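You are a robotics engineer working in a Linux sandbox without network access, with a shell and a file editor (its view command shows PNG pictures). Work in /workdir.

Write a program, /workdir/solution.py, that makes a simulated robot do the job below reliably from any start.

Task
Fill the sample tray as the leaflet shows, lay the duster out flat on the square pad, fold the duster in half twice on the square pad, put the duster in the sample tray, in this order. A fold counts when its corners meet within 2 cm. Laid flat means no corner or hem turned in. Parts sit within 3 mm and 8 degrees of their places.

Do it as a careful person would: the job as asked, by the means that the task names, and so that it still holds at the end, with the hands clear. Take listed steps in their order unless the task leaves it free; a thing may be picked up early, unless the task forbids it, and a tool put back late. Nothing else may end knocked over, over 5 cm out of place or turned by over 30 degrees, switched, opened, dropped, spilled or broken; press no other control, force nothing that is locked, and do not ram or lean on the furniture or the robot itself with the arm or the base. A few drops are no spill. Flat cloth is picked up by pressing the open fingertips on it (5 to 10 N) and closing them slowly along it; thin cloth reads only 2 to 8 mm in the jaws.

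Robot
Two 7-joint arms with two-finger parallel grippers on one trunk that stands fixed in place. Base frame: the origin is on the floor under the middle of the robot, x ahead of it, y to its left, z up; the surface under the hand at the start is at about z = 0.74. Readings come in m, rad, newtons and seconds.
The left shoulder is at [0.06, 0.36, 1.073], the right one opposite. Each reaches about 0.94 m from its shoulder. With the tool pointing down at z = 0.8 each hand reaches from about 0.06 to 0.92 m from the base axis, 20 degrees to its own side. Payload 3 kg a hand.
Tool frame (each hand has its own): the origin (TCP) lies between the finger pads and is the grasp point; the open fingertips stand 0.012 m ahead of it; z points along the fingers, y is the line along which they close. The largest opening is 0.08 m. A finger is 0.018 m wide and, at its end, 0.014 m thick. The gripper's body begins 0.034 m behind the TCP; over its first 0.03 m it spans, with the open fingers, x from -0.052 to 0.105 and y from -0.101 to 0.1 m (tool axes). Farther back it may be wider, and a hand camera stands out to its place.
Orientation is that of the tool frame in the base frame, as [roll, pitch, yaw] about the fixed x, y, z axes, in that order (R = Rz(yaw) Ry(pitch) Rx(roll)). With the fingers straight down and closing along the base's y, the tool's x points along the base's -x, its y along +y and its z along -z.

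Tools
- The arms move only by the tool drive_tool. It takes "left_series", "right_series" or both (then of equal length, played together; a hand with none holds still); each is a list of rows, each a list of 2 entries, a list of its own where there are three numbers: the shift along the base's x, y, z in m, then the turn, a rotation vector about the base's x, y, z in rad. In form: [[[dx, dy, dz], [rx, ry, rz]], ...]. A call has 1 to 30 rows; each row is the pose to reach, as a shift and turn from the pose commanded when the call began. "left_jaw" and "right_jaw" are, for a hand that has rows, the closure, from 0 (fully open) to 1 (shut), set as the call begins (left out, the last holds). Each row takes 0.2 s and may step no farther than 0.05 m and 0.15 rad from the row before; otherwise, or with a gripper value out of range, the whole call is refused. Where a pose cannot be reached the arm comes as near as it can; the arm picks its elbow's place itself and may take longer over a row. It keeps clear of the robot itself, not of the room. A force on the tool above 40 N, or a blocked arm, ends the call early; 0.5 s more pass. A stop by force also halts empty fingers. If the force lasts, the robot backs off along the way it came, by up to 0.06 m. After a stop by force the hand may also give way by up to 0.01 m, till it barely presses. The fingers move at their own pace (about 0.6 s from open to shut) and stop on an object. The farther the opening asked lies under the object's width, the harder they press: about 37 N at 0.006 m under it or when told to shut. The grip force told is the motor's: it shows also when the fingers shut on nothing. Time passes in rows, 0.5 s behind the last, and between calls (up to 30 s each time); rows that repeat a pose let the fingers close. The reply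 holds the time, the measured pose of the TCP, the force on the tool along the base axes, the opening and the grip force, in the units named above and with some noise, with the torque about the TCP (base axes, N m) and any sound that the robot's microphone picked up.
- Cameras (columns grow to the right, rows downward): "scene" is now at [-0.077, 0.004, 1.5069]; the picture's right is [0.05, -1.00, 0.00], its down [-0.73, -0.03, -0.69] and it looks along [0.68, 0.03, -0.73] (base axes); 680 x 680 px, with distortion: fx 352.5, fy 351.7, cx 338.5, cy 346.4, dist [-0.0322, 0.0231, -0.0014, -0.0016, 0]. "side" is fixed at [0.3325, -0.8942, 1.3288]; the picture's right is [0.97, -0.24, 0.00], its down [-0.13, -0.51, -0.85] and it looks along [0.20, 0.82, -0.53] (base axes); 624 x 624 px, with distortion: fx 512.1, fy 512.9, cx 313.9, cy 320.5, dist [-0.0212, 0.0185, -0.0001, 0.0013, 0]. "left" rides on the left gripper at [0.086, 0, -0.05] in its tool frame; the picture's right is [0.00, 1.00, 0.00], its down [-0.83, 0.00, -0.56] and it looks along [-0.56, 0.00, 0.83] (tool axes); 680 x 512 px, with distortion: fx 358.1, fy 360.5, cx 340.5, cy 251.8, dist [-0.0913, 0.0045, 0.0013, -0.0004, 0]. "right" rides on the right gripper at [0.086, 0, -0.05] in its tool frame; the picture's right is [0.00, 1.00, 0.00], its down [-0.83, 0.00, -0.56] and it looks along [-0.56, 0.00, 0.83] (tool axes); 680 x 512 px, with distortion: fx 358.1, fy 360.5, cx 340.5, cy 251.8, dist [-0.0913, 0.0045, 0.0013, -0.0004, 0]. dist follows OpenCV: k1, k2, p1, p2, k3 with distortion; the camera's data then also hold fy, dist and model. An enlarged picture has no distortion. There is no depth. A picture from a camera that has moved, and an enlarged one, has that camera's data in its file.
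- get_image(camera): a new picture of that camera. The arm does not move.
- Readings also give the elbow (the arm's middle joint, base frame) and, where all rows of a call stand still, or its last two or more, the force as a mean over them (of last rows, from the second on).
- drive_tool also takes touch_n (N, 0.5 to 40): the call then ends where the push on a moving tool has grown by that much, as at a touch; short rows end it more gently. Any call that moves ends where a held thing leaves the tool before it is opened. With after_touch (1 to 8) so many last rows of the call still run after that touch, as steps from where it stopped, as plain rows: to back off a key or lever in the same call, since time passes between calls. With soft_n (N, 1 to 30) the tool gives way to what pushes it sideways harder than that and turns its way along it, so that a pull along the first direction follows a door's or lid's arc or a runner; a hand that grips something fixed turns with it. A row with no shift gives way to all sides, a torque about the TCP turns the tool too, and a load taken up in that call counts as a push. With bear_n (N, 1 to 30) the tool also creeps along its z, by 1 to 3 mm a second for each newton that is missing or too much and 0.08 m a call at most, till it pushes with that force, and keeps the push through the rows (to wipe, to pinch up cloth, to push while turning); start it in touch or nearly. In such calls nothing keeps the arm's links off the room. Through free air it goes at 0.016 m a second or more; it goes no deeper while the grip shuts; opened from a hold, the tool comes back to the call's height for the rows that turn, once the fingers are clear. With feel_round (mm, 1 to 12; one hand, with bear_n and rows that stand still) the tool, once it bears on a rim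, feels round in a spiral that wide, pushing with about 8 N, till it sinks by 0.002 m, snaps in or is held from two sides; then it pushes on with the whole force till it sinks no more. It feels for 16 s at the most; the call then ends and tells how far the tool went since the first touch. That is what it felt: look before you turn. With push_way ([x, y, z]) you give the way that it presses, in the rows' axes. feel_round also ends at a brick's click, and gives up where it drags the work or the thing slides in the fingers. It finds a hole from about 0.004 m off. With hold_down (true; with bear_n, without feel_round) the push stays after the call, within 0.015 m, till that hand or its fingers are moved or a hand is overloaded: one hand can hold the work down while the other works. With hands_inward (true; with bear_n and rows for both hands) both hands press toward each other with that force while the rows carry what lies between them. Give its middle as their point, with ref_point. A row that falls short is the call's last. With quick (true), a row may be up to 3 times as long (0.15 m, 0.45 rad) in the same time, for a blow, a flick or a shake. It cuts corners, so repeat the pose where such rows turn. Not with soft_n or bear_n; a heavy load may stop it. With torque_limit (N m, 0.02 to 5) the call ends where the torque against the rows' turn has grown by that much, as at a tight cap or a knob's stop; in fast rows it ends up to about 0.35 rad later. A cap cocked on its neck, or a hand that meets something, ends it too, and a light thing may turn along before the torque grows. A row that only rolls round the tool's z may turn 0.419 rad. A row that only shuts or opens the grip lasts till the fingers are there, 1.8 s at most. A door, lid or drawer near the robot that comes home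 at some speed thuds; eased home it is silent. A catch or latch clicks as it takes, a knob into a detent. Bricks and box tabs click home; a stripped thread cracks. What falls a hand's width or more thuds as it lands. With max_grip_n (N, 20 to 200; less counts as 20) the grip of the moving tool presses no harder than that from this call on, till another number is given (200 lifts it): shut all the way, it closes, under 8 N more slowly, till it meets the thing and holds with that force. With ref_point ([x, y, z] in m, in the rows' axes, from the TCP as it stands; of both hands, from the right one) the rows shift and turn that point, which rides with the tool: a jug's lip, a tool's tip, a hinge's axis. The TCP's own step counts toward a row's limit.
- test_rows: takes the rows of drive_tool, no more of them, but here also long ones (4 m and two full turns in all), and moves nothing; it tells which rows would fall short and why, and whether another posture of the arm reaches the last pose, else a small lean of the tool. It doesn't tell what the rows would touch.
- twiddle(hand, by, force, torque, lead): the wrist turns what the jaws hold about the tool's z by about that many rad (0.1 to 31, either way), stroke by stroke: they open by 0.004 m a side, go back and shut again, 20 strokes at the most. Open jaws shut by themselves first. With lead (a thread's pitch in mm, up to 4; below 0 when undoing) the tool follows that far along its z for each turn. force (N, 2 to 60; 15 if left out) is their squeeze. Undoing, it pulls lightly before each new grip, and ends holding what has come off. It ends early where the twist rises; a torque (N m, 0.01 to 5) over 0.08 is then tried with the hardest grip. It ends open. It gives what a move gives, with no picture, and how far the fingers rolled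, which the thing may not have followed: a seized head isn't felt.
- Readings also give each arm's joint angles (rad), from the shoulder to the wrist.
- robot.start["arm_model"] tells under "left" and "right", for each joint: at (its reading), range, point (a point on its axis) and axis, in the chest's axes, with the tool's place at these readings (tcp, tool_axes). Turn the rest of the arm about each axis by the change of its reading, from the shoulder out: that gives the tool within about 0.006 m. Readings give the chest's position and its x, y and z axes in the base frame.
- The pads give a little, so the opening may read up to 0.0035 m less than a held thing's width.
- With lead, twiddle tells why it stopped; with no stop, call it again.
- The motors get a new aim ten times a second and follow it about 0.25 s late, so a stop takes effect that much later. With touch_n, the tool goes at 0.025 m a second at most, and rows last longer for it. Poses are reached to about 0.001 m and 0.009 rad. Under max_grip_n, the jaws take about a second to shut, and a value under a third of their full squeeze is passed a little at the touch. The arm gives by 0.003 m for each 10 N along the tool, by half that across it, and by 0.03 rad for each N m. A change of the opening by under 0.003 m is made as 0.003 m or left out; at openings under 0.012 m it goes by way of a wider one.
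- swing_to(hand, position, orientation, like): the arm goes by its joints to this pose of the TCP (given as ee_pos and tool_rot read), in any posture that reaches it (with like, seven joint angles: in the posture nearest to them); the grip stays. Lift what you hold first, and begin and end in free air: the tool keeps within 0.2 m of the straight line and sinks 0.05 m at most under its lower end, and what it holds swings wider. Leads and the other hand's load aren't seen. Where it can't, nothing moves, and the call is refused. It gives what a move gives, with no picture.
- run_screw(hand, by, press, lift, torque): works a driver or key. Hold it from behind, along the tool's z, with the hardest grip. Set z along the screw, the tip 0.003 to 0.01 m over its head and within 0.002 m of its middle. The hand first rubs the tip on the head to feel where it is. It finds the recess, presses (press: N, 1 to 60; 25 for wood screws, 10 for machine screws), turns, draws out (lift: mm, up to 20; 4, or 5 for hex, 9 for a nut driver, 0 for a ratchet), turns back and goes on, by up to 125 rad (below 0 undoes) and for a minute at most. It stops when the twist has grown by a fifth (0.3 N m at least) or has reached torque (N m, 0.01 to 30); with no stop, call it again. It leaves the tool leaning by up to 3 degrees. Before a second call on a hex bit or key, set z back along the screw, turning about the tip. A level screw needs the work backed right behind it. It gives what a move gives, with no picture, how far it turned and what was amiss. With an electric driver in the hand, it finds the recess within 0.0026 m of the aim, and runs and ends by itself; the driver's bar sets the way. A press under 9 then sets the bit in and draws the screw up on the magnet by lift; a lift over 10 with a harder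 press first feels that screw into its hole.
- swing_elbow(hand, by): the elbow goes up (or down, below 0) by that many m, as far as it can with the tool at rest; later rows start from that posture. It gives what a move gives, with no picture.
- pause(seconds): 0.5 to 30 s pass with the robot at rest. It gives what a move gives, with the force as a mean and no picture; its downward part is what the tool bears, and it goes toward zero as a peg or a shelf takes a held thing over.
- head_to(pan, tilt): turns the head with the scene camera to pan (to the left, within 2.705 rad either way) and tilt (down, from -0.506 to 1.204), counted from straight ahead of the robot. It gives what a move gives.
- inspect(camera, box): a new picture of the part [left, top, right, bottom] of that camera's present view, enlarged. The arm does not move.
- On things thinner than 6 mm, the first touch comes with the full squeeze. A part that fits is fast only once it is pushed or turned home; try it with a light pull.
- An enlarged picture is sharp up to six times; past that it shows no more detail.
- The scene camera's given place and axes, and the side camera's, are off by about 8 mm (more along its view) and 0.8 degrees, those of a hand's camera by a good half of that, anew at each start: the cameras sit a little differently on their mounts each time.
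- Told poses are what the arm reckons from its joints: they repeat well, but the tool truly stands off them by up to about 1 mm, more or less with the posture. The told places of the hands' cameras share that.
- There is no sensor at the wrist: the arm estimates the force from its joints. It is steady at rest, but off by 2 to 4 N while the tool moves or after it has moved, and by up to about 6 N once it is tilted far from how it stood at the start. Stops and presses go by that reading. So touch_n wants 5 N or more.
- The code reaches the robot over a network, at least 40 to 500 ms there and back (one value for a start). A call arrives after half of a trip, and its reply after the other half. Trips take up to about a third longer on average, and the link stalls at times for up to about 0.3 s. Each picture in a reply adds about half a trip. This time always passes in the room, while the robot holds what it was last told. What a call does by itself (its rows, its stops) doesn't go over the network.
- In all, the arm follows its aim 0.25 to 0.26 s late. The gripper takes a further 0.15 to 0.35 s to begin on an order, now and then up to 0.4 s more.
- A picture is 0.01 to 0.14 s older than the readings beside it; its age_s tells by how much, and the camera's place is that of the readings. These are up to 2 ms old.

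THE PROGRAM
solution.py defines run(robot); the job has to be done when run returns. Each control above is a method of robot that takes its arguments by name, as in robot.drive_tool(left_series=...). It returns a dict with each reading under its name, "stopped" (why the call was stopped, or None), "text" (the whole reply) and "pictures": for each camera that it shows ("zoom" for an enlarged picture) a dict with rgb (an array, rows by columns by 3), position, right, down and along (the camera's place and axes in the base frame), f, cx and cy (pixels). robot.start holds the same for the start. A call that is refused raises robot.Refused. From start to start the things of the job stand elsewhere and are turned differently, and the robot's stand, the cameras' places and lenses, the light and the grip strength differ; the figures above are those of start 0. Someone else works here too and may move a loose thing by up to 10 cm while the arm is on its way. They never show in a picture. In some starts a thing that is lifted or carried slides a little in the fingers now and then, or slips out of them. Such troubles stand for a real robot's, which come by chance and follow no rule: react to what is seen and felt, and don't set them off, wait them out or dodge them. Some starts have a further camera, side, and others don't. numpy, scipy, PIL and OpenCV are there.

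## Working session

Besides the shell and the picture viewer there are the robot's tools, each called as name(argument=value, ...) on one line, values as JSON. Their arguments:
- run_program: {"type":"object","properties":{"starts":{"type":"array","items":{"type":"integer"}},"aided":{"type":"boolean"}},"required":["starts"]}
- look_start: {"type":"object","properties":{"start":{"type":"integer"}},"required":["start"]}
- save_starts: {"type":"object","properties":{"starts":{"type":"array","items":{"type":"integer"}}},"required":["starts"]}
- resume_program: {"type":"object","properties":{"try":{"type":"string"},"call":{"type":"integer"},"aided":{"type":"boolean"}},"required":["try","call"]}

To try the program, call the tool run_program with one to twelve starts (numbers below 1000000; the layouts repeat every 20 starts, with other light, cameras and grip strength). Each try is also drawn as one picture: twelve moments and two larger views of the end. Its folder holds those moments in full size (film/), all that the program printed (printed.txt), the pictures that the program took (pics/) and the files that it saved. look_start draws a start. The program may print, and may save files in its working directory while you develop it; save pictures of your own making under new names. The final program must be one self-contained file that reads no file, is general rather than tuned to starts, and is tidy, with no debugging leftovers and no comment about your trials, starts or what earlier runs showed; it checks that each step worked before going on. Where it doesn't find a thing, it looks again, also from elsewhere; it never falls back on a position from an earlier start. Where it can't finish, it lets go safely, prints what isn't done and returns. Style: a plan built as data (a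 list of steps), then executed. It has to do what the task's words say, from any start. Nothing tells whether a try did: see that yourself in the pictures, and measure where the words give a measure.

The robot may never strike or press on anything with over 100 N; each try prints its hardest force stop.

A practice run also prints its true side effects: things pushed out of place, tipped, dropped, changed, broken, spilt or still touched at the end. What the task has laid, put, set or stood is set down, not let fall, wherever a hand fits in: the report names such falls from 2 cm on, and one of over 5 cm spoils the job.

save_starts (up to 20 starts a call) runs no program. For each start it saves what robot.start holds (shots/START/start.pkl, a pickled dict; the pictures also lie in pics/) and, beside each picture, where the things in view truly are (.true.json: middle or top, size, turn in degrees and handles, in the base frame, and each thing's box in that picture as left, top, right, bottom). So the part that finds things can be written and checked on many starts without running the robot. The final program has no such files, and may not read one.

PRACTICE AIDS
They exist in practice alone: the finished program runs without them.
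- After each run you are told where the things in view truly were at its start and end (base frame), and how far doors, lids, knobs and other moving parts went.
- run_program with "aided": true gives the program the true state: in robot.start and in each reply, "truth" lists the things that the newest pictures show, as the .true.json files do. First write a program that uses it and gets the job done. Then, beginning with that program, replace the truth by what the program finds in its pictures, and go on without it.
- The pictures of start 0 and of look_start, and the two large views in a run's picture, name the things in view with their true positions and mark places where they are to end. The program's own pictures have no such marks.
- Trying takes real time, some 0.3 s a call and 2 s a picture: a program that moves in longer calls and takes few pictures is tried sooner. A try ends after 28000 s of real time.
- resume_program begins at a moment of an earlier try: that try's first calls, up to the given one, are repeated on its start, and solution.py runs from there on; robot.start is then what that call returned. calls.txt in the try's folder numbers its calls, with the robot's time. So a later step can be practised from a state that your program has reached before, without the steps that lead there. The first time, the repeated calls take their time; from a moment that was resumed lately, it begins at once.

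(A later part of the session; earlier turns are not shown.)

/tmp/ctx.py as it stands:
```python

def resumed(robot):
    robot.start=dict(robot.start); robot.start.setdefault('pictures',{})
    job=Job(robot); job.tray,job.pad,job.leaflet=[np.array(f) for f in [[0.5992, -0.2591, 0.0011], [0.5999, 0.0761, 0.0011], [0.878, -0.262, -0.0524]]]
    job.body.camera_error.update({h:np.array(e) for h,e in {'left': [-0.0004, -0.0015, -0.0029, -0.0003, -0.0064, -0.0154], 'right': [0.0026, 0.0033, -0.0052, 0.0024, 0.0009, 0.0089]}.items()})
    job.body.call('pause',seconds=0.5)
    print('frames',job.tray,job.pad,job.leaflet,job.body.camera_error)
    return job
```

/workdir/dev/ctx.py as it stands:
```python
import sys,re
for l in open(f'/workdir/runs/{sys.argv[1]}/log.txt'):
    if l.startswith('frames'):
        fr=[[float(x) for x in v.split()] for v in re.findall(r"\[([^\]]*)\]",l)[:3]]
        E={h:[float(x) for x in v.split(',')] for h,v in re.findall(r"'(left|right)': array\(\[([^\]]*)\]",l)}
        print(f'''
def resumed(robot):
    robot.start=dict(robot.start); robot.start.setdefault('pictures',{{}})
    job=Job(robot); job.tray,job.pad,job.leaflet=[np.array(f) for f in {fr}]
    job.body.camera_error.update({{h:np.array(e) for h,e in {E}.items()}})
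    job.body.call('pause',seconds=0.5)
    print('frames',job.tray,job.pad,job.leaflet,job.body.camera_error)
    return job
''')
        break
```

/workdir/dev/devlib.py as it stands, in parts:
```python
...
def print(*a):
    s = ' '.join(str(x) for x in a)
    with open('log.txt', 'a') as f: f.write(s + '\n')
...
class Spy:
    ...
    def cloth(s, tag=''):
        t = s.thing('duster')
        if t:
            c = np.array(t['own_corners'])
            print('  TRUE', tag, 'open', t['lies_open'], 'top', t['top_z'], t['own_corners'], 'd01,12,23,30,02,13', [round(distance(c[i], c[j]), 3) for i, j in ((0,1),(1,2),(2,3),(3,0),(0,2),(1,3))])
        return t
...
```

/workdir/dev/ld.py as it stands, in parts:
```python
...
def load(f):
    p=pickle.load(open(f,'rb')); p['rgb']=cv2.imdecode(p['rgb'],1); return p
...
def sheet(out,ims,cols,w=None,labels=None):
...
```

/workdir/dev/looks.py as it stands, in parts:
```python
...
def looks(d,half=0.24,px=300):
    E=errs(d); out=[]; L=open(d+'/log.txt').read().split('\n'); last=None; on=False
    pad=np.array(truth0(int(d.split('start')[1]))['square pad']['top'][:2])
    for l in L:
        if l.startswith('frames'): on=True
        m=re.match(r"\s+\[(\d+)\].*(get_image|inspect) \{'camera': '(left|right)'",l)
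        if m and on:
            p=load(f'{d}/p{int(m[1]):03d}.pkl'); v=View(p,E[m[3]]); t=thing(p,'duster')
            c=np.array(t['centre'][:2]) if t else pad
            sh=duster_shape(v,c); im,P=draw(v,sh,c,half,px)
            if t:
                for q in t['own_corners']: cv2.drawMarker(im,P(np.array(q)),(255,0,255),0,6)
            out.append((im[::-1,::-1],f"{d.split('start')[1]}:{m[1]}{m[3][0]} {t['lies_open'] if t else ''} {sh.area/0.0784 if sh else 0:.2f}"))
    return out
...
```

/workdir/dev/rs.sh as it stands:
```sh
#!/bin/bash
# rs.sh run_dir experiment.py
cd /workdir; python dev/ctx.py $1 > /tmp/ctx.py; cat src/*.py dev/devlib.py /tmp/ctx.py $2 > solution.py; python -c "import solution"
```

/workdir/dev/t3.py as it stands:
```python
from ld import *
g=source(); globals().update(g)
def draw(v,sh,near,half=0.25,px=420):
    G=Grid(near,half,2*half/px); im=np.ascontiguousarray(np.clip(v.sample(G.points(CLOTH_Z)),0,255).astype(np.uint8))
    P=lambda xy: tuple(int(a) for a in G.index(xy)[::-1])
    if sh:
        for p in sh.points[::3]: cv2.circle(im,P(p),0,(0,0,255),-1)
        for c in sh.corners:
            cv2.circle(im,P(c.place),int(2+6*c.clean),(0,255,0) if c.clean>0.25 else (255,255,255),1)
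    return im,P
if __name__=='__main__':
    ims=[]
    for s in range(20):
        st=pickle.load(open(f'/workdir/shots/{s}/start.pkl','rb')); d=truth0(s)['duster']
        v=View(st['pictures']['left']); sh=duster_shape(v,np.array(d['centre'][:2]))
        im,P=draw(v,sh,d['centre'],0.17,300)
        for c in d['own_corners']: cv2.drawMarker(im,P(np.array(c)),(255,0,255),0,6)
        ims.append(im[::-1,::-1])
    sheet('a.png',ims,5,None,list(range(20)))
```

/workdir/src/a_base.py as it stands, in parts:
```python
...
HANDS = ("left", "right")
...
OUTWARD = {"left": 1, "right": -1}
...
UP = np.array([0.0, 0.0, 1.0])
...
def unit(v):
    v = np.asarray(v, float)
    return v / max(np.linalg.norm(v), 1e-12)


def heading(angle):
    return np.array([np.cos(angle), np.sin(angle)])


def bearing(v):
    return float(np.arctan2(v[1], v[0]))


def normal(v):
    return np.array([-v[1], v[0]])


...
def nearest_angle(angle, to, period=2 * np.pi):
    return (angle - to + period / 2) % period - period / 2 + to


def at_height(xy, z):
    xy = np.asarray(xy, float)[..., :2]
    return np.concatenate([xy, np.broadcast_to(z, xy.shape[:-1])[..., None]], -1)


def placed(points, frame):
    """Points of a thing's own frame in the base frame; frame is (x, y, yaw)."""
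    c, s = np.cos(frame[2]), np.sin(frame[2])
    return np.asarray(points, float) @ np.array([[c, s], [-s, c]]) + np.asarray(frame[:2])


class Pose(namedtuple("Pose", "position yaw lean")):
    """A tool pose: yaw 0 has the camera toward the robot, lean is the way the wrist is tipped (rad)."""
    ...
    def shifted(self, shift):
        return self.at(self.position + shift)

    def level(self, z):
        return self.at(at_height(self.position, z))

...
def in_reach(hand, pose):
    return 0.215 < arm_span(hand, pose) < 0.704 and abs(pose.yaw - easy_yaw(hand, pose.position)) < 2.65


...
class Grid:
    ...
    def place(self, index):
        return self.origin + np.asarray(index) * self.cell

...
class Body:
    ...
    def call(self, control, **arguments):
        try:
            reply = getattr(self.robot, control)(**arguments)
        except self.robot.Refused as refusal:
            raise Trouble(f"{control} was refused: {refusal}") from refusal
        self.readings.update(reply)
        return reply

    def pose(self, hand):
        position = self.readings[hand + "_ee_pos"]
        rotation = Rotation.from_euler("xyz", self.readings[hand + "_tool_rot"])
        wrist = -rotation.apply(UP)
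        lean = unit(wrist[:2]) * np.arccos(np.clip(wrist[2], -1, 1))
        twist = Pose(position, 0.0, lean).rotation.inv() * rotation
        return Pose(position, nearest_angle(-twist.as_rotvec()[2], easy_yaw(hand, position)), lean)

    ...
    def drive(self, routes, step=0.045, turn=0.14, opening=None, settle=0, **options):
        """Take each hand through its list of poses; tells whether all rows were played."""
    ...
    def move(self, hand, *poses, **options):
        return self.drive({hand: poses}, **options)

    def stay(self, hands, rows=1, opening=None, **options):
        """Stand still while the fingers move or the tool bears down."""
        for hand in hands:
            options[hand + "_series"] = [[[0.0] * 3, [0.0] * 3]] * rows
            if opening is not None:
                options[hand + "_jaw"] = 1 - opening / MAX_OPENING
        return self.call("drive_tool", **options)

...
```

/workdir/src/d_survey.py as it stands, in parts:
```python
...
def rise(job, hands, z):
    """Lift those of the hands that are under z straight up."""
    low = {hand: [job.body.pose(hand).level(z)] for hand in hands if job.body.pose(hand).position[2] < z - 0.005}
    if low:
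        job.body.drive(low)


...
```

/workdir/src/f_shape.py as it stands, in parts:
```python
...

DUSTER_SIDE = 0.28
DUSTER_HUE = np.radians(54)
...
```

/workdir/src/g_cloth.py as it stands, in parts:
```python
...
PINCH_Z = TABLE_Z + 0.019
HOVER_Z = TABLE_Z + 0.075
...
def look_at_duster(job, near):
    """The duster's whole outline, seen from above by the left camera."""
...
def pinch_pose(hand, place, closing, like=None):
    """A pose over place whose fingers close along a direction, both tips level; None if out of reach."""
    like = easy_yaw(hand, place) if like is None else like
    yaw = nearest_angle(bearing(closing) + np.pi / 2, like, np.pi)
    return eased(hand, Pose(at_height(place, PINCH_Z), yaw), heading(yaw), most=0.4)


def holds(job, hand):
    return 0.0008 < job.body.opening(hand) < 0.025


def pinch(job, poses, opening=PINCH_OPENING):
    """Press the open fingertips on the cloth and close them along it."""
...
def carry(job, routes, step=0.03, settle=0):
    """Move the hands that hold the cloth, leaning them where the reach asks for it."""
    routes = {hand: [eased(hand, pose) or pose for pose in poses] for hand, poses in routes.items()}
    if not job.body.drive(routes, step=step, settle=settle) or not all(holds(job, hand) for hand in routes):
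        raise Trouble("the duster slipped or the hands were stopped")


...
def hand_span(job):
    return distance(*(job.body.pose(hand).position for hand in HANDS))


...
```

```bash
cd /workdir/dev; grep -E "TRUE|bear_n|SHAPE|real|Error" ../runs/008_start8/log.txt | cut -c1-210; python looks.py 008 4 420 8
```

```text
  TRUE start open 0.84 top 0.765 [[0.502, -0.056, 0.743], [0.504, 0.207, 0.743], [0.728, 0.198, 0.743], [0.724, -0.058, 0.743]] d01,12,23,30,02,13 [0.263, 0.224, 0.256, 0.222, 0.34, 0.344]
  SHAPE 0.77 [(array([ 0.5007, -0.0557]), 0.77), (array([ 0.7348, -0.0618]), 0.48), (array([0.7196, 0.2082]), 0.11), (array([0.5038, 0.2072]), 0.88)]
   [6] t=166.4 drive_tool {'bear_n': 4} Lx4 [0.678, 0.1394, 0.7553] F[-0.6, 1.0, 4.5] o=0.0/18.9 Rx4 [0.5504, 0.0124, 0.7559] F[-0.9, -1.7, 4.5] o=0.0/20.1
   [7] t=168.4 drive_tool {'bear_n': 4} Lx6 [0.6997, 0.1596, 0.7553] F[-4.2, -3.1, 4.1] o=0.0/19.4 Rx6 [0.5277, -0.0104, 0.756] F[3.4, 4.6, 1.4] o=0.0/20.0
  TRUE  open 0.75 top 0.765 [[0.497, -0.068, 0.743], [0.516, 0.187, 0.743], [0.738, 0.211, 0.745], [0.719, -0.042, 0.743]] d01,12,23,30,02,13 [0.256, 0.223, 0.254, 0.224, 0.369, 0.306]
   [8] t=170.4 drive_tool {'bear_n': 4} Lx6 [0.7254, 0.1851, 0.7568] F[-3.6, -1.8, 4.4] o=0.0/19.7 Rx6 [0.5046, -0.0362, 0.7568] F[2.3, 5.3, 3.2] o=0.0/20.3
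  TRUE  open 0.69 top 0.764 [[0.504, -0.072, 0.743], [0.519, 0.175, 0.743], [0.746, 0.209, 0.743], [0.717, -0.029, 0.743]] d01,12,23,30,02,13 [0.247, 0.23, 0.24, 0.217, 0.371, 0.284]
   [9] t=172.4 drive_tool {'bear_n': 4} Lx6 [0.7488, 0.2105, 0.7565] F[-1.1, -1.6, 2.5] o=0.0/19.6 Rx6 [0.4773, -0.0607, 0.7546] F[0.6, 1.6, 2.2] o=0.0/20.1
  TRUE  open 0.73 top 0.764 [[0.511, -0.06, 0.746], [0.517, 0.191, 0.743], [0.748, 0.213, 0.742], [0.717, -0.036, 0.743]] d01,12,23,30,02,13 [0.251, 0.232, 0.251, 0.207, 0.362, 0.303]
  TRUE diag open 0.73 top 0.764 [[0.511, -0.06, 0.746], [0.517, 0.191, 0.743], [0.748, 0.216, 0.743], [0.717, -0.036, 0.743]] d01,12,23,30,02,13 [0.251, 0.232, 0.254, 0.207, 0.364, 0.303]
  SHAPE 0.66 [(array([ 0.5099, -0.061 ]), 0.25), (array([ 0.7282, -0.0378]), 0.5), (array([0.7472, 0.2203]), 0.12), (array([0.5172, 0.1902]), 0.82)]
   [16] t=186.8 drive_tool {'bear_n': 4} Lx4 [0.5438, 0.16, 0.7555] F[-2.6, 0.3, 7.8] o=0.0/20.3 Rx4 [0.699, 0.0051, 0.7562] F[-1.2, -1.3, 4.6] o=0.0/18.6
   [17] t=188.5 drive_tool {'bear_n': 4} Lx5 [0.525, 0.1774, 0.7554] F[1.2, -0.7, 4.0] o=0.0/20.2 Rx5 [0.7168, -0.0143, 0.7562] F[-1.4, 3.1, 4.0] o=0.0/18.5
  TRUE  open 0.9 top 0.76 [[0.507, -0.058, 0.743], [0.498, 0.208, 0.743], [0.747, 0.208, 0.743], [0.735, -0.054, 0.743]] d01,12,23,30,02,13 [0.266, 0.249, 0.262, 0.228, 0.358, 0.353]
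   [18] t=190.3 drive_tool {'bear_n': 4} Lx5 [0.5068, 0.1963, 0.7556] F[1.9, -3.2, 5.5] o=0.0/20.5 Rx5 [0.736, -0.0327, 0.7563] F[-4.8, 4.1, 5.3] o=0.0/18.4
  TRUE  open 0.82 top 0.761 [[0.519, -0.041, 0.751], [0.492, 0.216, 0.761], [0.736, 0.189, 0.746], [0.743, -0.067, 0.743]] d01,12,23,30,02,13 [0.259, 0.246, 0.256, 0.226, 0.316, 0.379]
   [19] t=192.2 drive_tool {'bear_n': 4} Lx5 [0.4858, 0.2159, 0.7555] F[2.7, -2.8, 5.2] o=0.0/20.9 Rx5 [0.7551, -0.0529, 0.757] F[-3.1, 3.9, 3.8] o=0.0/18.6
  TRUE  open 0.81 top 0.755 [[0.52, -0.041, 0.751], [0.485, 0.224, 0.742], [0.734, 0.188, 0.743], [0.751, -0.074, 0.743]] d01,12,23,30,02,13 [0.267, 0.252, 0.263, 0.233, 0.314, 0.399]
  TRUE diag2 open 0.76 top 0.764 [[0.528, -0.071, 0.749], [0.547, 0.19, 0.743], [0.738, 0.184, 0.743], [0.753, -0.076, 0.743]] d01,12,23,30,02,13 [0.262, 0.191, 0.26, 0.225, 0.33, 0.336]
  SHAPE 0.68 [(array([ 0.5269, -0.0728]), 0.51), (array([ 0.7637, -0.0787]), 0.56), (array([0.7364, 0.1874]), 0.6), (array([0.5473, 0.1898]), 0.69)]
   [26] t=207.1 drive_tool {'bear_n': 4} Lx4 [0.7233, 0.0476, 0.7566] F[-1.8, 0.2, 6.0] o=0.0/20.4 Rx4 [0.5648, 0.048, 0.7573] F[-1.4, 0.0, 4.7] o=0.0/19.7
   [27] t=208.9 drive_tool {'bear_n': 4} Lx5 [0.7486, 0.0469, 0.7565] F[-5.0, 1.4, 7.2] o=0.0/20.9 Rx5 [0.5404, 0.0468, 0.7571] F[5.4, 0.5, 5.4] o=0.0/20.6
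  TRUE  open 0.87 top 0.755 [[0.527, -0.073, 0.75], [0.53, 0.19, 0.743], [0.759, 0.183, 0.743], [0.753, -0.077, 0.743]] d01,12,23,30,02,13 [0.263, 0.229, 0.26, 0.226, 0.346, 0.348]
   [28] t=210.2 drive_tool {'bear_n': 4} Lx5 [0.7638, 0.0467, 0.757] F[-3.0, 0.9, 6.7] o=0.0/20.5 Rx5 [0.5232, 0.0472, 0.7572] F[5.5, 0.6, 5.1] o=0.0/20.4 left hand out of reach, approached as far as the arm ca
  TRUE  open 0.89 top 0.754 [[0.523, -0.071, 0.749], [0.529, 0.19, 0.743], [0.765, 0.18, 0.743], [0.753, -0.077, 0.743]] d01,12,23,30,02,13 [0.261, 0.236, 0.257, 0.23, 0.349, 0.349]
   [29] t=211.2 drive_tool {'bear_n': 4} Lx7 [0.7636, 0.0469, 0.7571] F[-1.0, -0.2, 4.3] o=0.0/19.9 Rx7 [0.5178, 0.047, 0.7573] F[6.1, 1.5, 5.4] o=0.0/20.8 left hand out of reach, approached as far as the arm c
  TRUE  open 0.89 top 0.754 [[0.521, -0.071, 0.749], [0.529, 0.189, 0.743], [0.766, 0.18, 0.743], [0.753, -0.076, 0.743]] d01,12,23,30,02,13 [0.26, 0.237, 0.256, 0.232, 0.351, 0.347]
  TRUE x open 0.88 top 0.754 [[0.523, -0.072, 0.75], [0.529, 0.189, 0.743], [0.769, 0.181, 0.743], [0.753, -0.077, 0.743]] d01,12,23,30,02,13 [0.261, 0.24, 0.258, 0.23, 0.353, 0.348]
  SHAPE 0.79 [(array([ 0.5214, -0.073 ]), 0.7), (array([ 0.763 , -0.0792]), 0.63), (array([0.7657, 0.1826]), 0.9), (array([0.5299, 0.1885]), 0.84)]
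real 125.13762474060059
```

View /workdir/view/a.png

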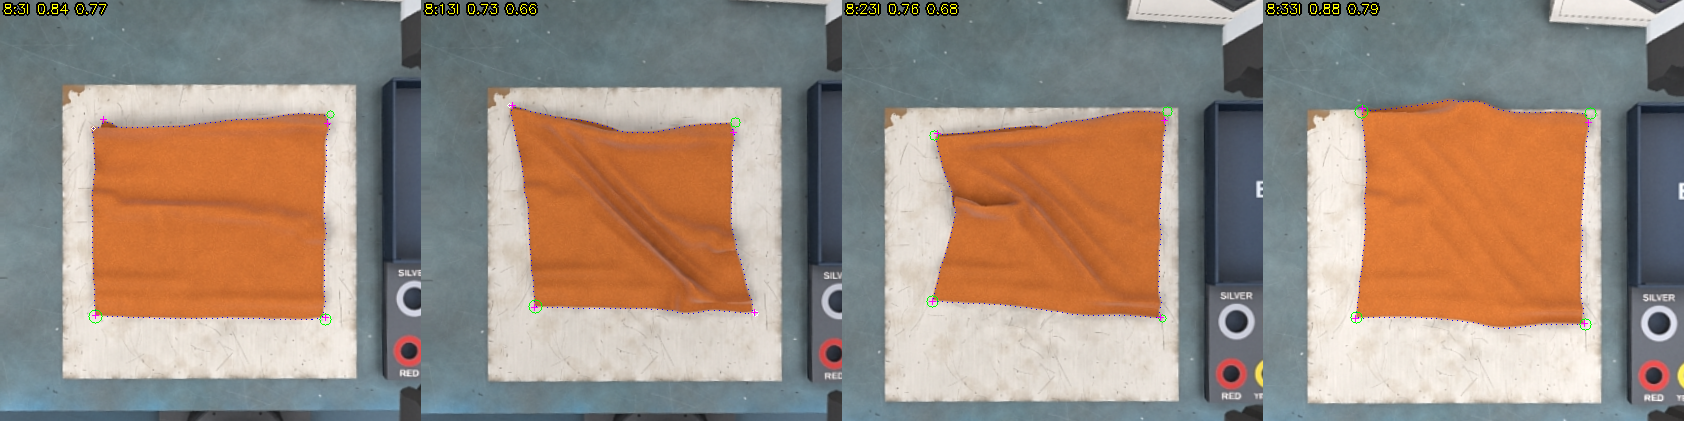

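```bash
cd /workdir && sed -i 's/^DUSTER_SIDE = 0.28/DUSTER_SIDE = 0.267/' src/f_shape.py && sed -i 's/sh.area\/0.0784/sh.area\/0.0713/' dev/looks.py && cat > dev/x.py <<'EOF'
def snap(job,tag):
    s=look_at_duster(job,job.pad[:2]); job.body.robot.cloth(tag); print('  SHAPE',round(s.area/DUSTER_SIDE**2,2),[(c.place,round(c.clean,2)) for c in s.corners]); return s
def cams(job,hands=HANDS,scene=True):
    b=job.body
    for h in hands: b.call('get_image',camera=h)
def corner_pose(hand,place,inward,depth,lean=0.15):
    p=pinch_pose(hand,place+inward*depth,inward,-OUTWARD[hand]*np.pi/2)
    q=Pose(p.position,p.yaw,-heading(p.yaw)*lean)
    return q if np.linalg.norm(p.lean)<lean and in_reach(hand,q) else p
def pair(poses,middle,along,span,z):
    was=bearing(poses['left'].position-poses['right'].position); t=nearest_angle(bearing(along)-was,0)
    return {h:Pose(at_height(middle+along*OUTWARD[h]*span/2,z),p.yaw+t,placed(p.lean,(0,0,t))) for h,p in poses.items()}
def route(legs): return {h:[l[h] for l in legs] for h in legs[0]}
EOF
cat > dev/e7.py <<'EOF'
@dev
def run(robot):
    job=resumed(robot); b=job.body
    s=snap(job,'start')
    for o,depth in ((0.035,0.034),(0.022,0.027)):
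        cs=sorted(sorted(s.corners,key=lambda c:c.place[0])[:2],key=lambda c:-c.place[1])
        poses={h:corner_pose(h,c.place,c.inward,depth) for h,c in zip(HANDS,cs)}
        pinch(job,poses,o); cams(job)
        span=hand_span(job); Y=np.array([0,1.0]); P=job.pad[:2]; X=np.array([1.0,0])
        carry(job,route([pair(poses,P,Y,span,0.90),pair(poses,P+X*0.17,Y,span,1.04)]),settle=2); robot.cloth('hung'); cams(job)
        e=DUSTER_SIDE/2-depth*0.707
        carry(job,route([pair(poses,P+X*0.16,Y,span,1.01),pair(poses,P-X*(e-0.04),Y,span,0.79),pair(poses,P-X*e,Y,span,0.772),pair(poses,P-X*e,Y,span,PINCH_Z)]))
        robot.cloth('laid'); cams(job)
        b.stay(HANDS,3,bear_n=4); b.stay(HANDS,3,opening=o,bear_n=4); robot.cloth('open'); cams(job)
        rise(job,HANDS,HOVER_Z)
        s=snap(job,'done')
EOF
cat dev/x.py dev/e7.py > /tmp/e.py; dev/rs.sh 007_start8 /tmp/e.py
```

```text
(no output)
```

resume_program(try="007_start8", call=73, aided=true)

```text
start 8: the program ran to its end; ended at 171 s after 8 calls; force stops 0; side effects: st cloth is still touched; picture: runs/009_start8/film.png
truly, at the start (base frame, m): gold sample reflector middle [0.54, -0.456, 0.754], turned 112.0 degrees; white sample reflector middle [0.571, -0.535, 0.754], turned -15.0 degrees; silver sample reflector middle [0.784, -0.476, 0.754], turned -99.0 degrees; brown sample reflector middle [0.46, -0.578, 0.754], turned -107.0 degrees; black sample reflector middle [0.72, -0.457, 0.754], turned 15.0 degrees; blue sample lens middle [0.507, -0.512, 0.751], turned -179.0 degrees; pink sample lens middle [0.472, -0.462, 0.751], turned 83.0 degrees; red sample lens middle [0.664, -0.521, 0.751], turned -85.0 degrees; purple sample lens middle [0.657, -0.47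, 0.751], turned 98.0 degrees; yellow sample lens middle [0.811, -0.596, 0.751], turned 148.0 degrees; green sample lens middle [0.809, -0.351, 0.751], turned -125.0 degrees; duster middle [0.607, 0.392, 0.755], its own corners [[0.565, 0.457, 0.741], [0.535, 0.386, 0.741], [0.658, 0.295, 0.742], [0.633, 0.411, 0.758]], 37% lying open; square pad top [0.6, 0.075, 0.742], turned -90.0 degrees; sample tray top [0.667, -0.26, 0.745], turned -90.0 degrees; sample tray middle [0.6, -0.26, 0.754], turned -90.0 degrees
truly, at the end (base frame, m): gold sample reflector middle [0.54, -0.456, 0.754], turned 112.0 degrees; white sample reflector middle [0.571, -0.535, 0.754], turned -15.0 degrees; silver sample reflector middle [0.784, -0.476, 0.754], turned -99.0 degrees; brown sample reflector middle [0.46, -0.578, 0.754], turned -107.0 degrees; black sample reflector middle [0.72, -0.457, 0.754], turned 15.0 degrees; blue sample lens middle [0.507, -0.512, 0.751], turned -179.0 degrees; pink sample lens middle [0.472, -0.462, 0.751], turned 83.0 degrees; red sample lens middle [0.664, -0.521, 0.751], turned -85.0 degrees; purple sample lens middle [0.657, -0.47, 0.751], turned 98.0 degrees; yellow sample lens middle [0.811, -0.596, 0.751], turned 148.0 degrees; green sample lens middle [0.809, -0.351, 0.751], turned -125.0 degrees; duster middle [0.617, 0.081, 0.748], its own corners [[0.495, -0.047, 0.743], [0.518, 0.193, 0.752], [0.732, 0.203, 0.743], [0.724, -0.052, 0.743]], 84% lying open; square pad top [0.6, 0.075, 0.742], turned -90.0 degrees; sample tray top [0.667, -0.26, 0.745], turned -90.0 degrees; sample tray middle [0.6, -0.26, 0.754], turned -90.0 degrees
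EXC ion.py", line 924, in run
    try: fn(Spy(robot))
         ~~^^^^^^^^^^^^
  File "solution.py", line 958, in run
    pinch(job,poses,o); cams(job)
    ~~~~~^^^^^^^^^^^^^
  File "solution.py", line 751, in pinch
    raise Trouble("the pinch took no cloth")
<run_path>.Trouble: the pinch took no cloth
```

```bash
cd /workdir/dev; cat > pics.py <<'EOF'
import sys
from ld import *
d=sorted(glob.glob('/workdir/runs/*'))[-1] if sys.argv[1]=='-' else '/workdir/runs/'+sys.argv[1]
cols,w=int(sys.argv[2]),int(sys.argv[3])
fs=sorted(glob.glob(d+'/p[0-9]*.pkl'))
if len(sys.argv)>4: fs=[f for f in fs if eval(sys.argv[4],{'n':int(f[-7:-4])})]
ims=[load(f)['rgb'] for f in fs]
sheet('a.png',[im[20:,90:590] if im.shape[:2]==(512,680) else im for im in ims],cols,w,[f[-7:-4] for f in fs])
EOF
grep -E "TRUE|bear_n|SHAPE|real|Error|Trouble|stopped|reach" ../runs/009_start8/log.txt | cut -c1-210; python pics.py - 7 250
```

```text
  TRUE start open 0.84 top 0.765 [[0.502, -0.056, 0.743], [0.504, 0.207, 0.743], [0.728, 0.198, 0.743], [0.724, -0.058, 0.743]] d01,12,23,30,02,13 [0.263, 0.224, 0.256, 0.222, 0.34, 0.344]
  SHAPE 0.84 [(array([ 0.5006, -0.0557]), 0.76), (array([ 0.7315, -0.057 ]), 0.45), (array([0.7189, 0.2095]), 0.1), (array([0.5037, 0.207 ]), 0.86)]
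   [6] t=166.9 drive_tool {'bear_n': 7} Lx4 [0.528, 0.1841, 0.7566] F[-2.6, 0.6, 8.5] o=0.0352/0.4 Rx4 [0.5243, -0.0293, 0.757] F[0.7, -0.5, 6.4] o=0.0349/0.1
   [7] t=169.3 drive_tool {'bear_n': 7, 'left_jaw': 1.0, 'right_jaw': 1.0} Lx2 [0.5279, 0.1838, 0.7567] F[-0.6, 0.5, 4.8] o=0.0022/26.1 Rx2 [0.5239, -0.0292, 0.7571] F[-0.4, -0.3, 8.4] o=0.0/19.6
    raise Trouble("the pinch took no cloth")
<run_path>.Trouble: the pinch took no cloth
real 33.197853565216064
```

View /workdir/view/a.png

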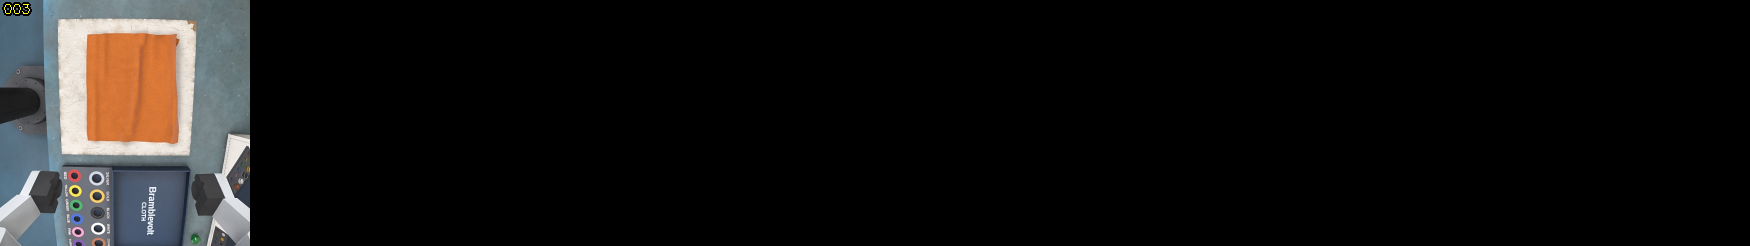

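```bash
cd /workdir && cat >> dev/x.py <<'EOF'
def pinch_seq(job,poses,opening,force=7,pics=False):
    body=job.body
    rise(job, poses, HOVER_Z)
    body.drive({hand: [pose.level(HOVER_Z)] for hand, pose in poses.items()}, opening=opening)
    body.drive({hand: [pose.level(PINCH_Z + 0.008)] for hand, pose in poses.items()}, step=0.025)
    for h,p in poses.items():
        body.move(h,p); body.stay([h],3,bear_n=force)
        if pics: cams(job,[h])
        body.stay([h],2,opening=0.0,bear_n=force)
        body.move(h,body.pose(h).shifted(UP*0.006),opening=0.0)
    body.drive({hand: [body.pose(hand).shifted(UP * 0.02)] for hand in poses}, step=0.015, opening=0.0)
    if pics: cams(job,poses)
    return all(holds(job,h) for h in poses)
EOF
cat > dev/e7.py <<'EOF'
@dev
def run(robot):
    job=resumed(robot); b=job.body
    s=snap(job,'start')
    for o,depth in ((0.035,0.040),):
        cs=sorted(sorted(s.corners,key=lambda c:c.place[0])[:2],key=lambda c:-c.place[1])
        poses={h:corner_pose(h,c.place,c.inward,depth,0.0) for h,c in zip(HANDS,cs)}
        if not pinch_seq(job,poses,o,pics=True): return
        span=hand_span(job); Y=np.array([0,1.0]); P=job.pad[:2]; X=np.array([1.0,0])
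        carry(job,route([pair(poses,P,Y,span,0.90),pair(poses,P+X*0.17,Y,span,1.04)]),settle=2); robot.cloth('hung'); cams(job)
        e=DUSTER_SIDE/2-depth*0.707
        carry(job,route([pair(poses,P+X*0.16,Y,span,1.01),pair(poses,P-X*(e-0.04),Y,span,0.79),pair(poses,P-X*e,Y,span,0.772),pair(poses,P-X*e,Y,span,PINCH_Z)]))
        robot.cloth('laid'); cams(job)
        b.stay(HANDS,3,bear_n=4); b.stay(HANDS,3,opening=o,bear_n=4); robot.cloth('open'); cams(job)
        rise(job,HANDS,HOVER_Z)
        s=snap(job,'done')
EOF
cat dev/x.py dev/e7.py > /tmp/e.py; dev/rs.sh 007_start8 /tmp/e.py; cat > dev/last.sh <<'EOF'
#!/bin/bash
d=$(ls -d /workdir/runs/* | tail -1); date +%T; grep -E "TRUE|SHAPE|real|Error|Trouble|TROUBLE|stopped|reach|NOTE$1" $d/log.txt | cut -c1-${2:-200}
EOF
chmod +x dev/last.sh
```

```text
(no output)
```

resume_program(try="007_start8", call=73, aided=true)

```text
start 8: the program ran to its end; ended at 199 s after 32 calls; force stops 0; side effects: none; picture: runs/010_start8/film.png
truly, at the start (base frame, m): gold sample reflector middle [0.54, -0.456, 0.754], turned 112.0 degrees; white sample reflector middle [0.571, -0.535, 0.754], turned -15.0 degrees; silver sample reflector middle [0.784, -0.476, 0.754], turned -99.0 degrees; brown sample reflector middle [0.46, -0.578, 0.754], turned -107.0 degrees; black sample reflector middle [0.72, -0.457, 0.754], turned 15.0 degrees; blue sample lens middle [0.507, -0.512, 0.751], turned -179.0 degrees; pink sample lens middle [0.472, -0.462, 0.751], turned 83.0 degrees; red sample lens middle [0.664, -0.521, 0.751], turned -85.0 degrees; purple sample lens middle [0.657, -0.47, 0.751], turned 98.0 degrees; yellow sample lens middle [0.811, -0.596, 0.751], turned 148.0 degrees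; green sample lens middle [0.809, -0.351, 0.751], turned -125.0 degrees; duster middle [0.607, 0.392, 0.755], its own corners [[0.565, 0.457, 0.741], [0.535, 0.386, 0.741], [0.658, 0.295, 0.742], [0.633, 0.411, 0.758]], 37% lying open; square pad top [0.6, 0.075, 0.742], turned -90.0 degrees; sample tray top [0.667, -0.26, 0.745], turned -90.0 degrees; sample tray middle [0.6, -0.26, 0.754], turned -90.0 degrees
truly, at the end (base frame, m): gold sample reflector middle [0.54, -0.456, 0.754], turned 112.0 degrees; white sample reflector middle [0.571, -0.535, 0.754], turned -15.0 degrees; silver sample reflector middle [0.784, -0.476, 0.754], turned -99.0 degrees; brown sample reflector middle [0.46, -0.578, 0.754], turned -107.0 degrees; black sample reflector middle [0.72, -0.457, 0.754], turned 15.0 degrees; blue sample lens middle [0.507, -0.512, 0.751], turned -179.0 degrees; pink sample lens middle [0.472, -0.462, 0.751], turned 83.0 degrees; red sample lens middle [0.664, -0.521, 0.751], turned -85.0 degrees; purple sample lens middle [0.657, -0.47, 0.751], turned 98.0 degrees; yellow sample lens middle [0.811, -0.596, 0.751], turned 148.0 degrees; green sample lens middle [0.809, -0.351, 0.751], turned -125.0 degrees; duster middle [0.582, 0.079, 0.745], its own corners [[0.525, -0.03, 0.743], [0.466, 0.207, 0.743], [0.702, 0.205, 0.754], [0.699, -0.061, 0.743]], 87% lying open; square pad top [0.6, 0.075, 0.742], turned -90.0 degrees; sample tray top [0.667, -0.26, 0.745], turned -90.0 degrees; sample tray middle [0.6, -0.26, 0.754], turned -90.0 degrees
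```

```bash
cd /workdir/dev; ./last.sh "|jaw': 1.0"; python pics.py - 4 400
```

```text
18:53:00
  TRUE start open 0.84 top 0.765 [[0.502, -0.056, 0.743], [0.504, 0.207, 0.743], [0.728, 0.198, 0.743], [0.724, -0.058, 0.743]] d01,12,23,30,02,13 [0.263, 0.224, 0.256, 0.222, 0.34, 0.344]
  SHAPE 0.84 [(array([ 0.5006, -0.0557]), 0.76), (array([ 0.7315, -0.057 ]), 0.45), (array([0.7189, 0.2095]), 0.1), (array([0.5037, 0.207 ]), 0.86)]
   [9] t=170.8 drive_tool {'bear_n': 7, 'left_jaw': 1.0} Lx2 [0.5328, 0.1792, 0.7555] F[-0.6, 1.1, 5.9] o=0.0022/26.1
   [10] t=171.8 drive_tool {'left_jaw': 1.0} Lx1 [0.5322, 0.1793, 0.758] F[-0.3, -0.3, -0.2] o=0.0022/26.1
   [14] t=177.3 drive_tool {'bear_n': 7, 'right_jaw': 1.0} Rx2 [0.5284, -0.0254, 0.756] F[0.3, 1.1, 6.2] o=0.0016/25.2
   [15] t=178.2 drive_tool {'right_jaw': 1.0} Rx1 [0.5277, -0.0257, 0.7584] F[0.0, 3.5, -0.4] o=0.0016/25.2
   [16] t=179.4 drive_tool {'left_jaw': 1.0, 'right_jaw': 1.0} Lx2 [0.5325, 0.1783, 0.7788] F[-0.1, -3.0, -0.8] o=0.0022/26.2 Rx2 [0.5278, -0.0258, 0.7783] F[-0.3, 2.6, -1.8] o=0.0016/24.8
  TRUE hung open 0.18 top 1.041 [[0.773, -0.041, 0.986], [0.76, 0.186, 1.007], [0.791, 0.208, 0.832], [0.773, -0.057, 0.84]] d01,12,23,30,02,13 [0.228, 0.179, 0.266, 0.147, 0.293, 0.295]
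  TRUE laid open 0.86 top 0.761 [[0.523, -0.031, 0.743], [0.48, 0.194, 0.743], [0.702, 0.205, 0.754], [0.699, -0.061, 0.743]] d01,12,23,30,02,13 [0.229, 0.223, 0.266, 0.179, 0.296, 0.336]
  TRUE open open 0.86 top 0.761 [[0.53, -0.024, 0.743], [0.466, 0.207, 0.743], [0.702, 0.205, 0.754], [0.699, -0.061, 0.743]] d01,12,23,30,02,13 [0.24, 0.236, 0.266, 0.173, 0.287, 0.355]
  TRUE done open 0.87 top 0.76 [[0.525, -0.03, 0.743], [0.466, 0.207, 0.743], [0.702, 0.205, 0.754], [0.699, -0.061, 0.743]] d01,12,23,30,02,13 [0.244, 0.236, 0.266, 0.177, 0.294, 0.355]
  SHAPE 0.87 [(array([ 0.6978, -0.0615]), 0.81), (array([0.7045, 0.2039]), 0.75), (array([0.4699, 0.2039]), 0.09)]
real 148.33019280433655
```

View /workdir/view/a.png

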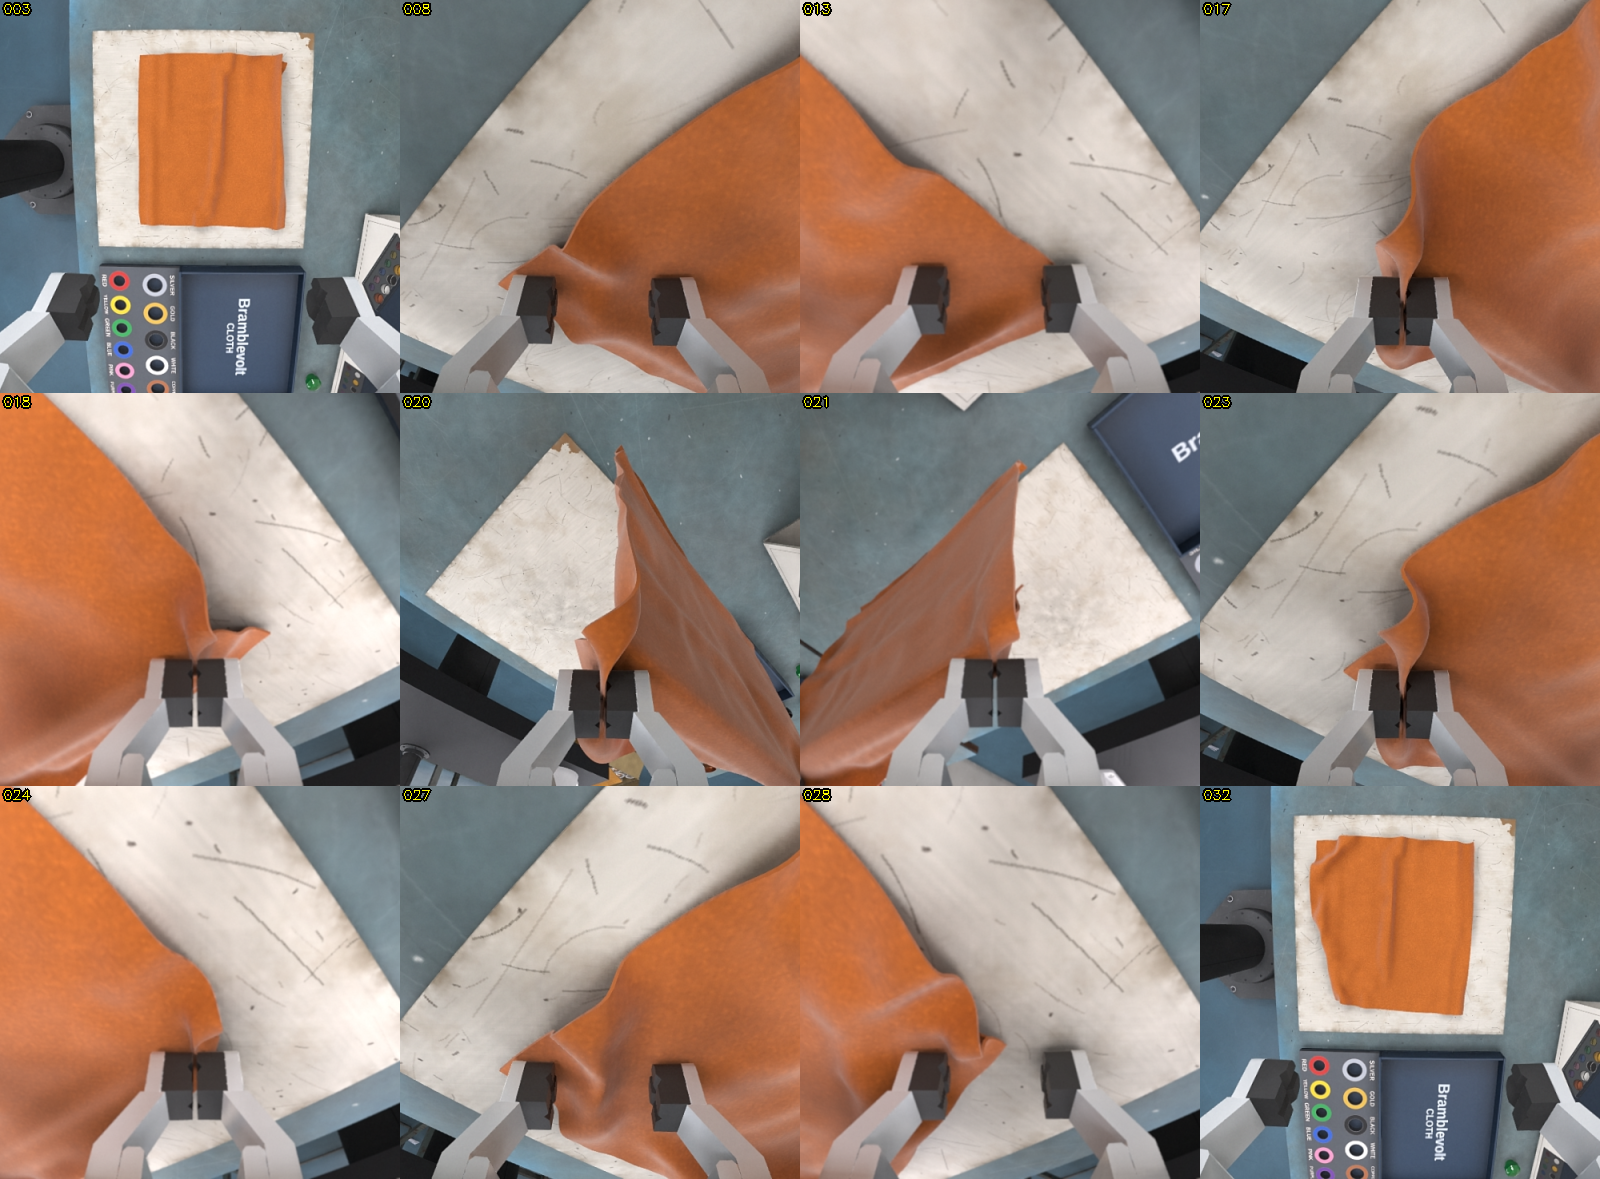

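```bash
cd /workdir && cat > dev/e7.py <<'EOF'
@dev
def run(robot):
    job=resumed(robot); b=job.body
    s=snap(job,'start')
    o=0.035
    cs=sorted(sorted(s.corners,key=lambda c:c.place[0])[:2],key=lambda c:-c.place[1])
    al=unit(cs[0].place-cs[1].place); inw=-normal(al)
    poses={h:pinch_pose(h,c.place-al*OUTWARD[h]*0.013+inw*0.012,inw,-OUTWARD[h]*np.pi/2) for h,c in zip(HANDS,cs)}
    pinch(job,poses,o); cams(job)
    span=hand_span(job); Y=np.array([0,1.0]); P=job.pad[:2]; X=np.array([1.0,0])
    carry(job,route([pair(poses,P-X*0.05,Y,span,0.90),pair(poses,P-X*0.18,Y,span,1.04)]),settle=2); robot.cloth('hung'); cams(job)
    e=0.105
    carry(job,route([pair(poses,P-X*0.17,Y,span,1.01),pair(poses,P+X*(e-0.04),Y,span,0.79),pair(poses,P+X*e,Y,span,0.775),pair(poses,P+X*e,Y,span,0.762)]))
    robot.cloth('laid'); cams(job)
    b.stay(HANDS,2,opening=o); robot.cloth('open'); cams(job)
    b.drive(route([pair(poses,P+X*e,Y,span,0.758)])); b.stay(HANDS,2,bear_n=3)
    z=b.pose('left').position[2]
    b.drive(route([pair(poses,P+X*(e+0.03),Y,span,z)]),step=0.006,bear_n=3); robot.cloth('wipe'); cams(job)
    b.drive(route([pair(poses,P+X*(e+0.06),Y,span,z)]),step=0.006,bear_n=3); robot.cloth('wipe'); cams(job)
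    rise(job,HANDS,HOVER_Z)
    s=snap(job,'done')
EOF
cat dev/x.py dev/e7.py > /tmp/e.py; dev/rs.sh 007_start8 /tmp/e.py
```

```text
(no output)
```

resume_program(try="007_start8", call=73, aided=true)

```text
start 8: the program ran to its end; ended at 195 s after 31 calls; force stops 0; side effects: none; picture: runs/011_start8/film.png
truly, at the start (base frame, m): gold sample reflector middle [0.54, -0.456, 0.754], turned 112.0 degrees; white sample reflector middle [0.571, -0.535, 0.754], turned -15.0 degrees; silver sample reflector middle [0.784, -0.476, 0.754], turned -99.0 degrees; brown sample reflector middle [0.46, -0.578, 0.754], turned -107.0 degrees; black sample reflector middle [0.72, -0.457, 0.754], turned 15.0 degrees; blue sample lens middle [0.507, -0.512, 0.751], turned -179.0 degrees; pink sample lens middle [0.472, -0.462, 0.751], turned 83.0 degrees; red sample lens middle [0.664, -0.521, 0.751], turned -85.0 degrees; purple sample lens middle [0.657, -0.47, 0.751], turned 98.0 degrees; yellow sample lens middle [0.811, -0.596, 0.751], turned 148.0 degrees; green sample lens middle [0.809, -0.351, 0.751], turned -125.0 degrees; duster middle [0.607, 0.392, 0.755], its own corners [[0.565, 0.457, 0.741], [0.535, 0.386, 0.741], [0.658, 0.295, 0.742], [0.633, 0.411, 0.758]], 37% lying open; square pad top [0.6, 0.075, 0.742], turned -90.0 degrees; sample tray top [0.667, -0.26, 0.745], turned -90.0 degrees; sample tray middle [0.6, -0.26, 0.754], turned -90.0 degrees
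truly, at the end (base frame, m): gold sample reflector middle [0.54, -0.456, 0.754], turned 112.0 degrees; white sample reflector middle [0.571, -0.535, 0.754], turned -15.0 degrees; silver sample reflector middle [0.784, -0.476, 0.754], turned -99.0 degrees; brown sample reflector middle [0.46, -0.578, 0.754], turned -107.0 degrees; black sample reflector middle [0.72, -0.457, 0.754], turned 15.0 degrees; blue sample lens middle [0.507, -0.512, 0.751], turned -179.0 degrees; pink sample lens middle [0.472, -0.462, 0.751], turned 83.0 degrees; red sample lens middle [0.664, -0.521, 0.751], turned -85.0 degrees; purple sample lens middle [0.657, -0.47, 0.751], turned 98.0 degrees; yellow sample lens middle [0.811, -0.596, 0.751], turned 148.0 degrees; green sample lens middle [0.809, -0.351, 0.751], turned -125.0 degrees; duster middle [0.662, 0.07, 0.744], its own corners [[0.791, -0.05, 0.752], [0.745, 0.204, 0.758], [0.527, 0.19, 0.743], [0.552, -0.074, 0.755]], 89% lying open; square pad top [0.6, 0.075, 0.742], turned -90.0 degrees; sample tray top [0.667, -0.26, 0.745], turned -90.0 degrees; sample tray middle [0.6, -0.26, 0.754], turned -90.0 degrees
```

```bash
cd /workdir/dev; ./last.sh "|jaw': 1.0"; python pics.py - 5 340
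```

```text
18:56:30
  TRUE start open 0.84 top 0.765 [[0.502, -0.056, 0.743], [0.504, 0.207, 0.743], [0.728, 0.198, 0.743], [0.724, -0.058, 0.743]] d01,12,23,30,02,13 [0.263, 0.224, 0.256, 0.222, 0.34, 0.344]
  SHAPE 0.84 [(array([ 0.5006, -0.0557]), 0.76), (array([ 0.7315, -0.057 ]), 0.45), (array([0.7189, 0.2095]), 0.1), (array([0.5037, 0.207 ]), 0.86)]
   [7] t=166.6 drive_tool {'bear_n': 7, 'left_jaw': 1.0, 'right_jaw': 1.0} Lx2 [0.5171, 0.1943, 0.756] F[0.1, -0.2, 8.0] o=0.0027/26.2 Rx2 [0.5145, -0.0421, 0.757] F[1.6, -0.3, 8.0] o=0.0081/25.8
   [8] t=168.1 drive_tool {'left_jaw': 1.0, 'right_jaw': 1.0} Lx3 [0.5148, 0.1947, 0.7835] F[-0.5, -1.5, 0.4] o=0.0025/26.0 Rx3 [0.5132, -0.0425, 0.7829] F[-0.7, 0.8, -0.6] o=0.0029/25.5
  TRUE hung open 0.08 top 1.035 [[0.419, -0.055, 1.03], [0.416, 0.2, 1.023], [0.435, 0.208, 0.8], [0.414, -0.056, 0.8]] d01,12,23,30,02,13 [0.255, 0.224, 0.265, 0.23, 0.35, 0.34]
  TRUE laid open 0.87 top 0.759 [[0.705, -0.054, 0.756], [0.699, 0.201, 0.746], [0.483, 0.202, 0.743], [0.491, -0.063, 0.755]] d01,12,23,30,02,13 [0.255, 0.216, 0.265, 0.214, 0.339, 0.336]
  TRUE open open 0.9 top 0.767 [[0.713, -0.052, 0.767], [0.699, 0.204, 0.758], [0.483, 0.202, 0.743], [0.491, -0.063, 0.755]] d01,12,23,30,02,13 [0.257, 0.217, 0.265, 0.223, 0.343, 0.338]
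  TRUE wipe open 0.9 top 0.76 [[0.742, -0.052, 0.76], [0.719, 0.203, 0.757], [0.497, 0.19, 0.743], [0.522, -0.075, 0.755]] d01,12,23,30,02,13 [0.256, 0.223, 0.266, 0.221, 0.345, 0.341]
  TRUE wipe open 0.89 top 0.76 [[0.773, -0.051, 0.76], [0.749, 0.203, 0.757], [0.527, 0.19, 0.743], [0.552, -0.075, 0.755]] d01,12,23,30,02,13 [0.255, 0.223, 0.266, 0.222, 0.345, 0.341]
  TRUE done open 0.89 top 0.758 [[0.791, -0.05, 0.752], [0.745, 0.204, 0.758], [0.527, 0.19, 0.743], [0.552, -0.074, 0.755]] d01,12,23,30,02,13 [0.258, 0.219, 0.265, 0.24, 0.357, 0.338]
  SHAPE 0.89 [(array([ 0.5507, -0.0752]), 0.91), (array([ 0.795, -0.049]), 0.67), (array([0.7637, 0.211 ]), 0.85), (array([0.5277, 0.1898]), 0.84)]
real 140.67886877059937
```

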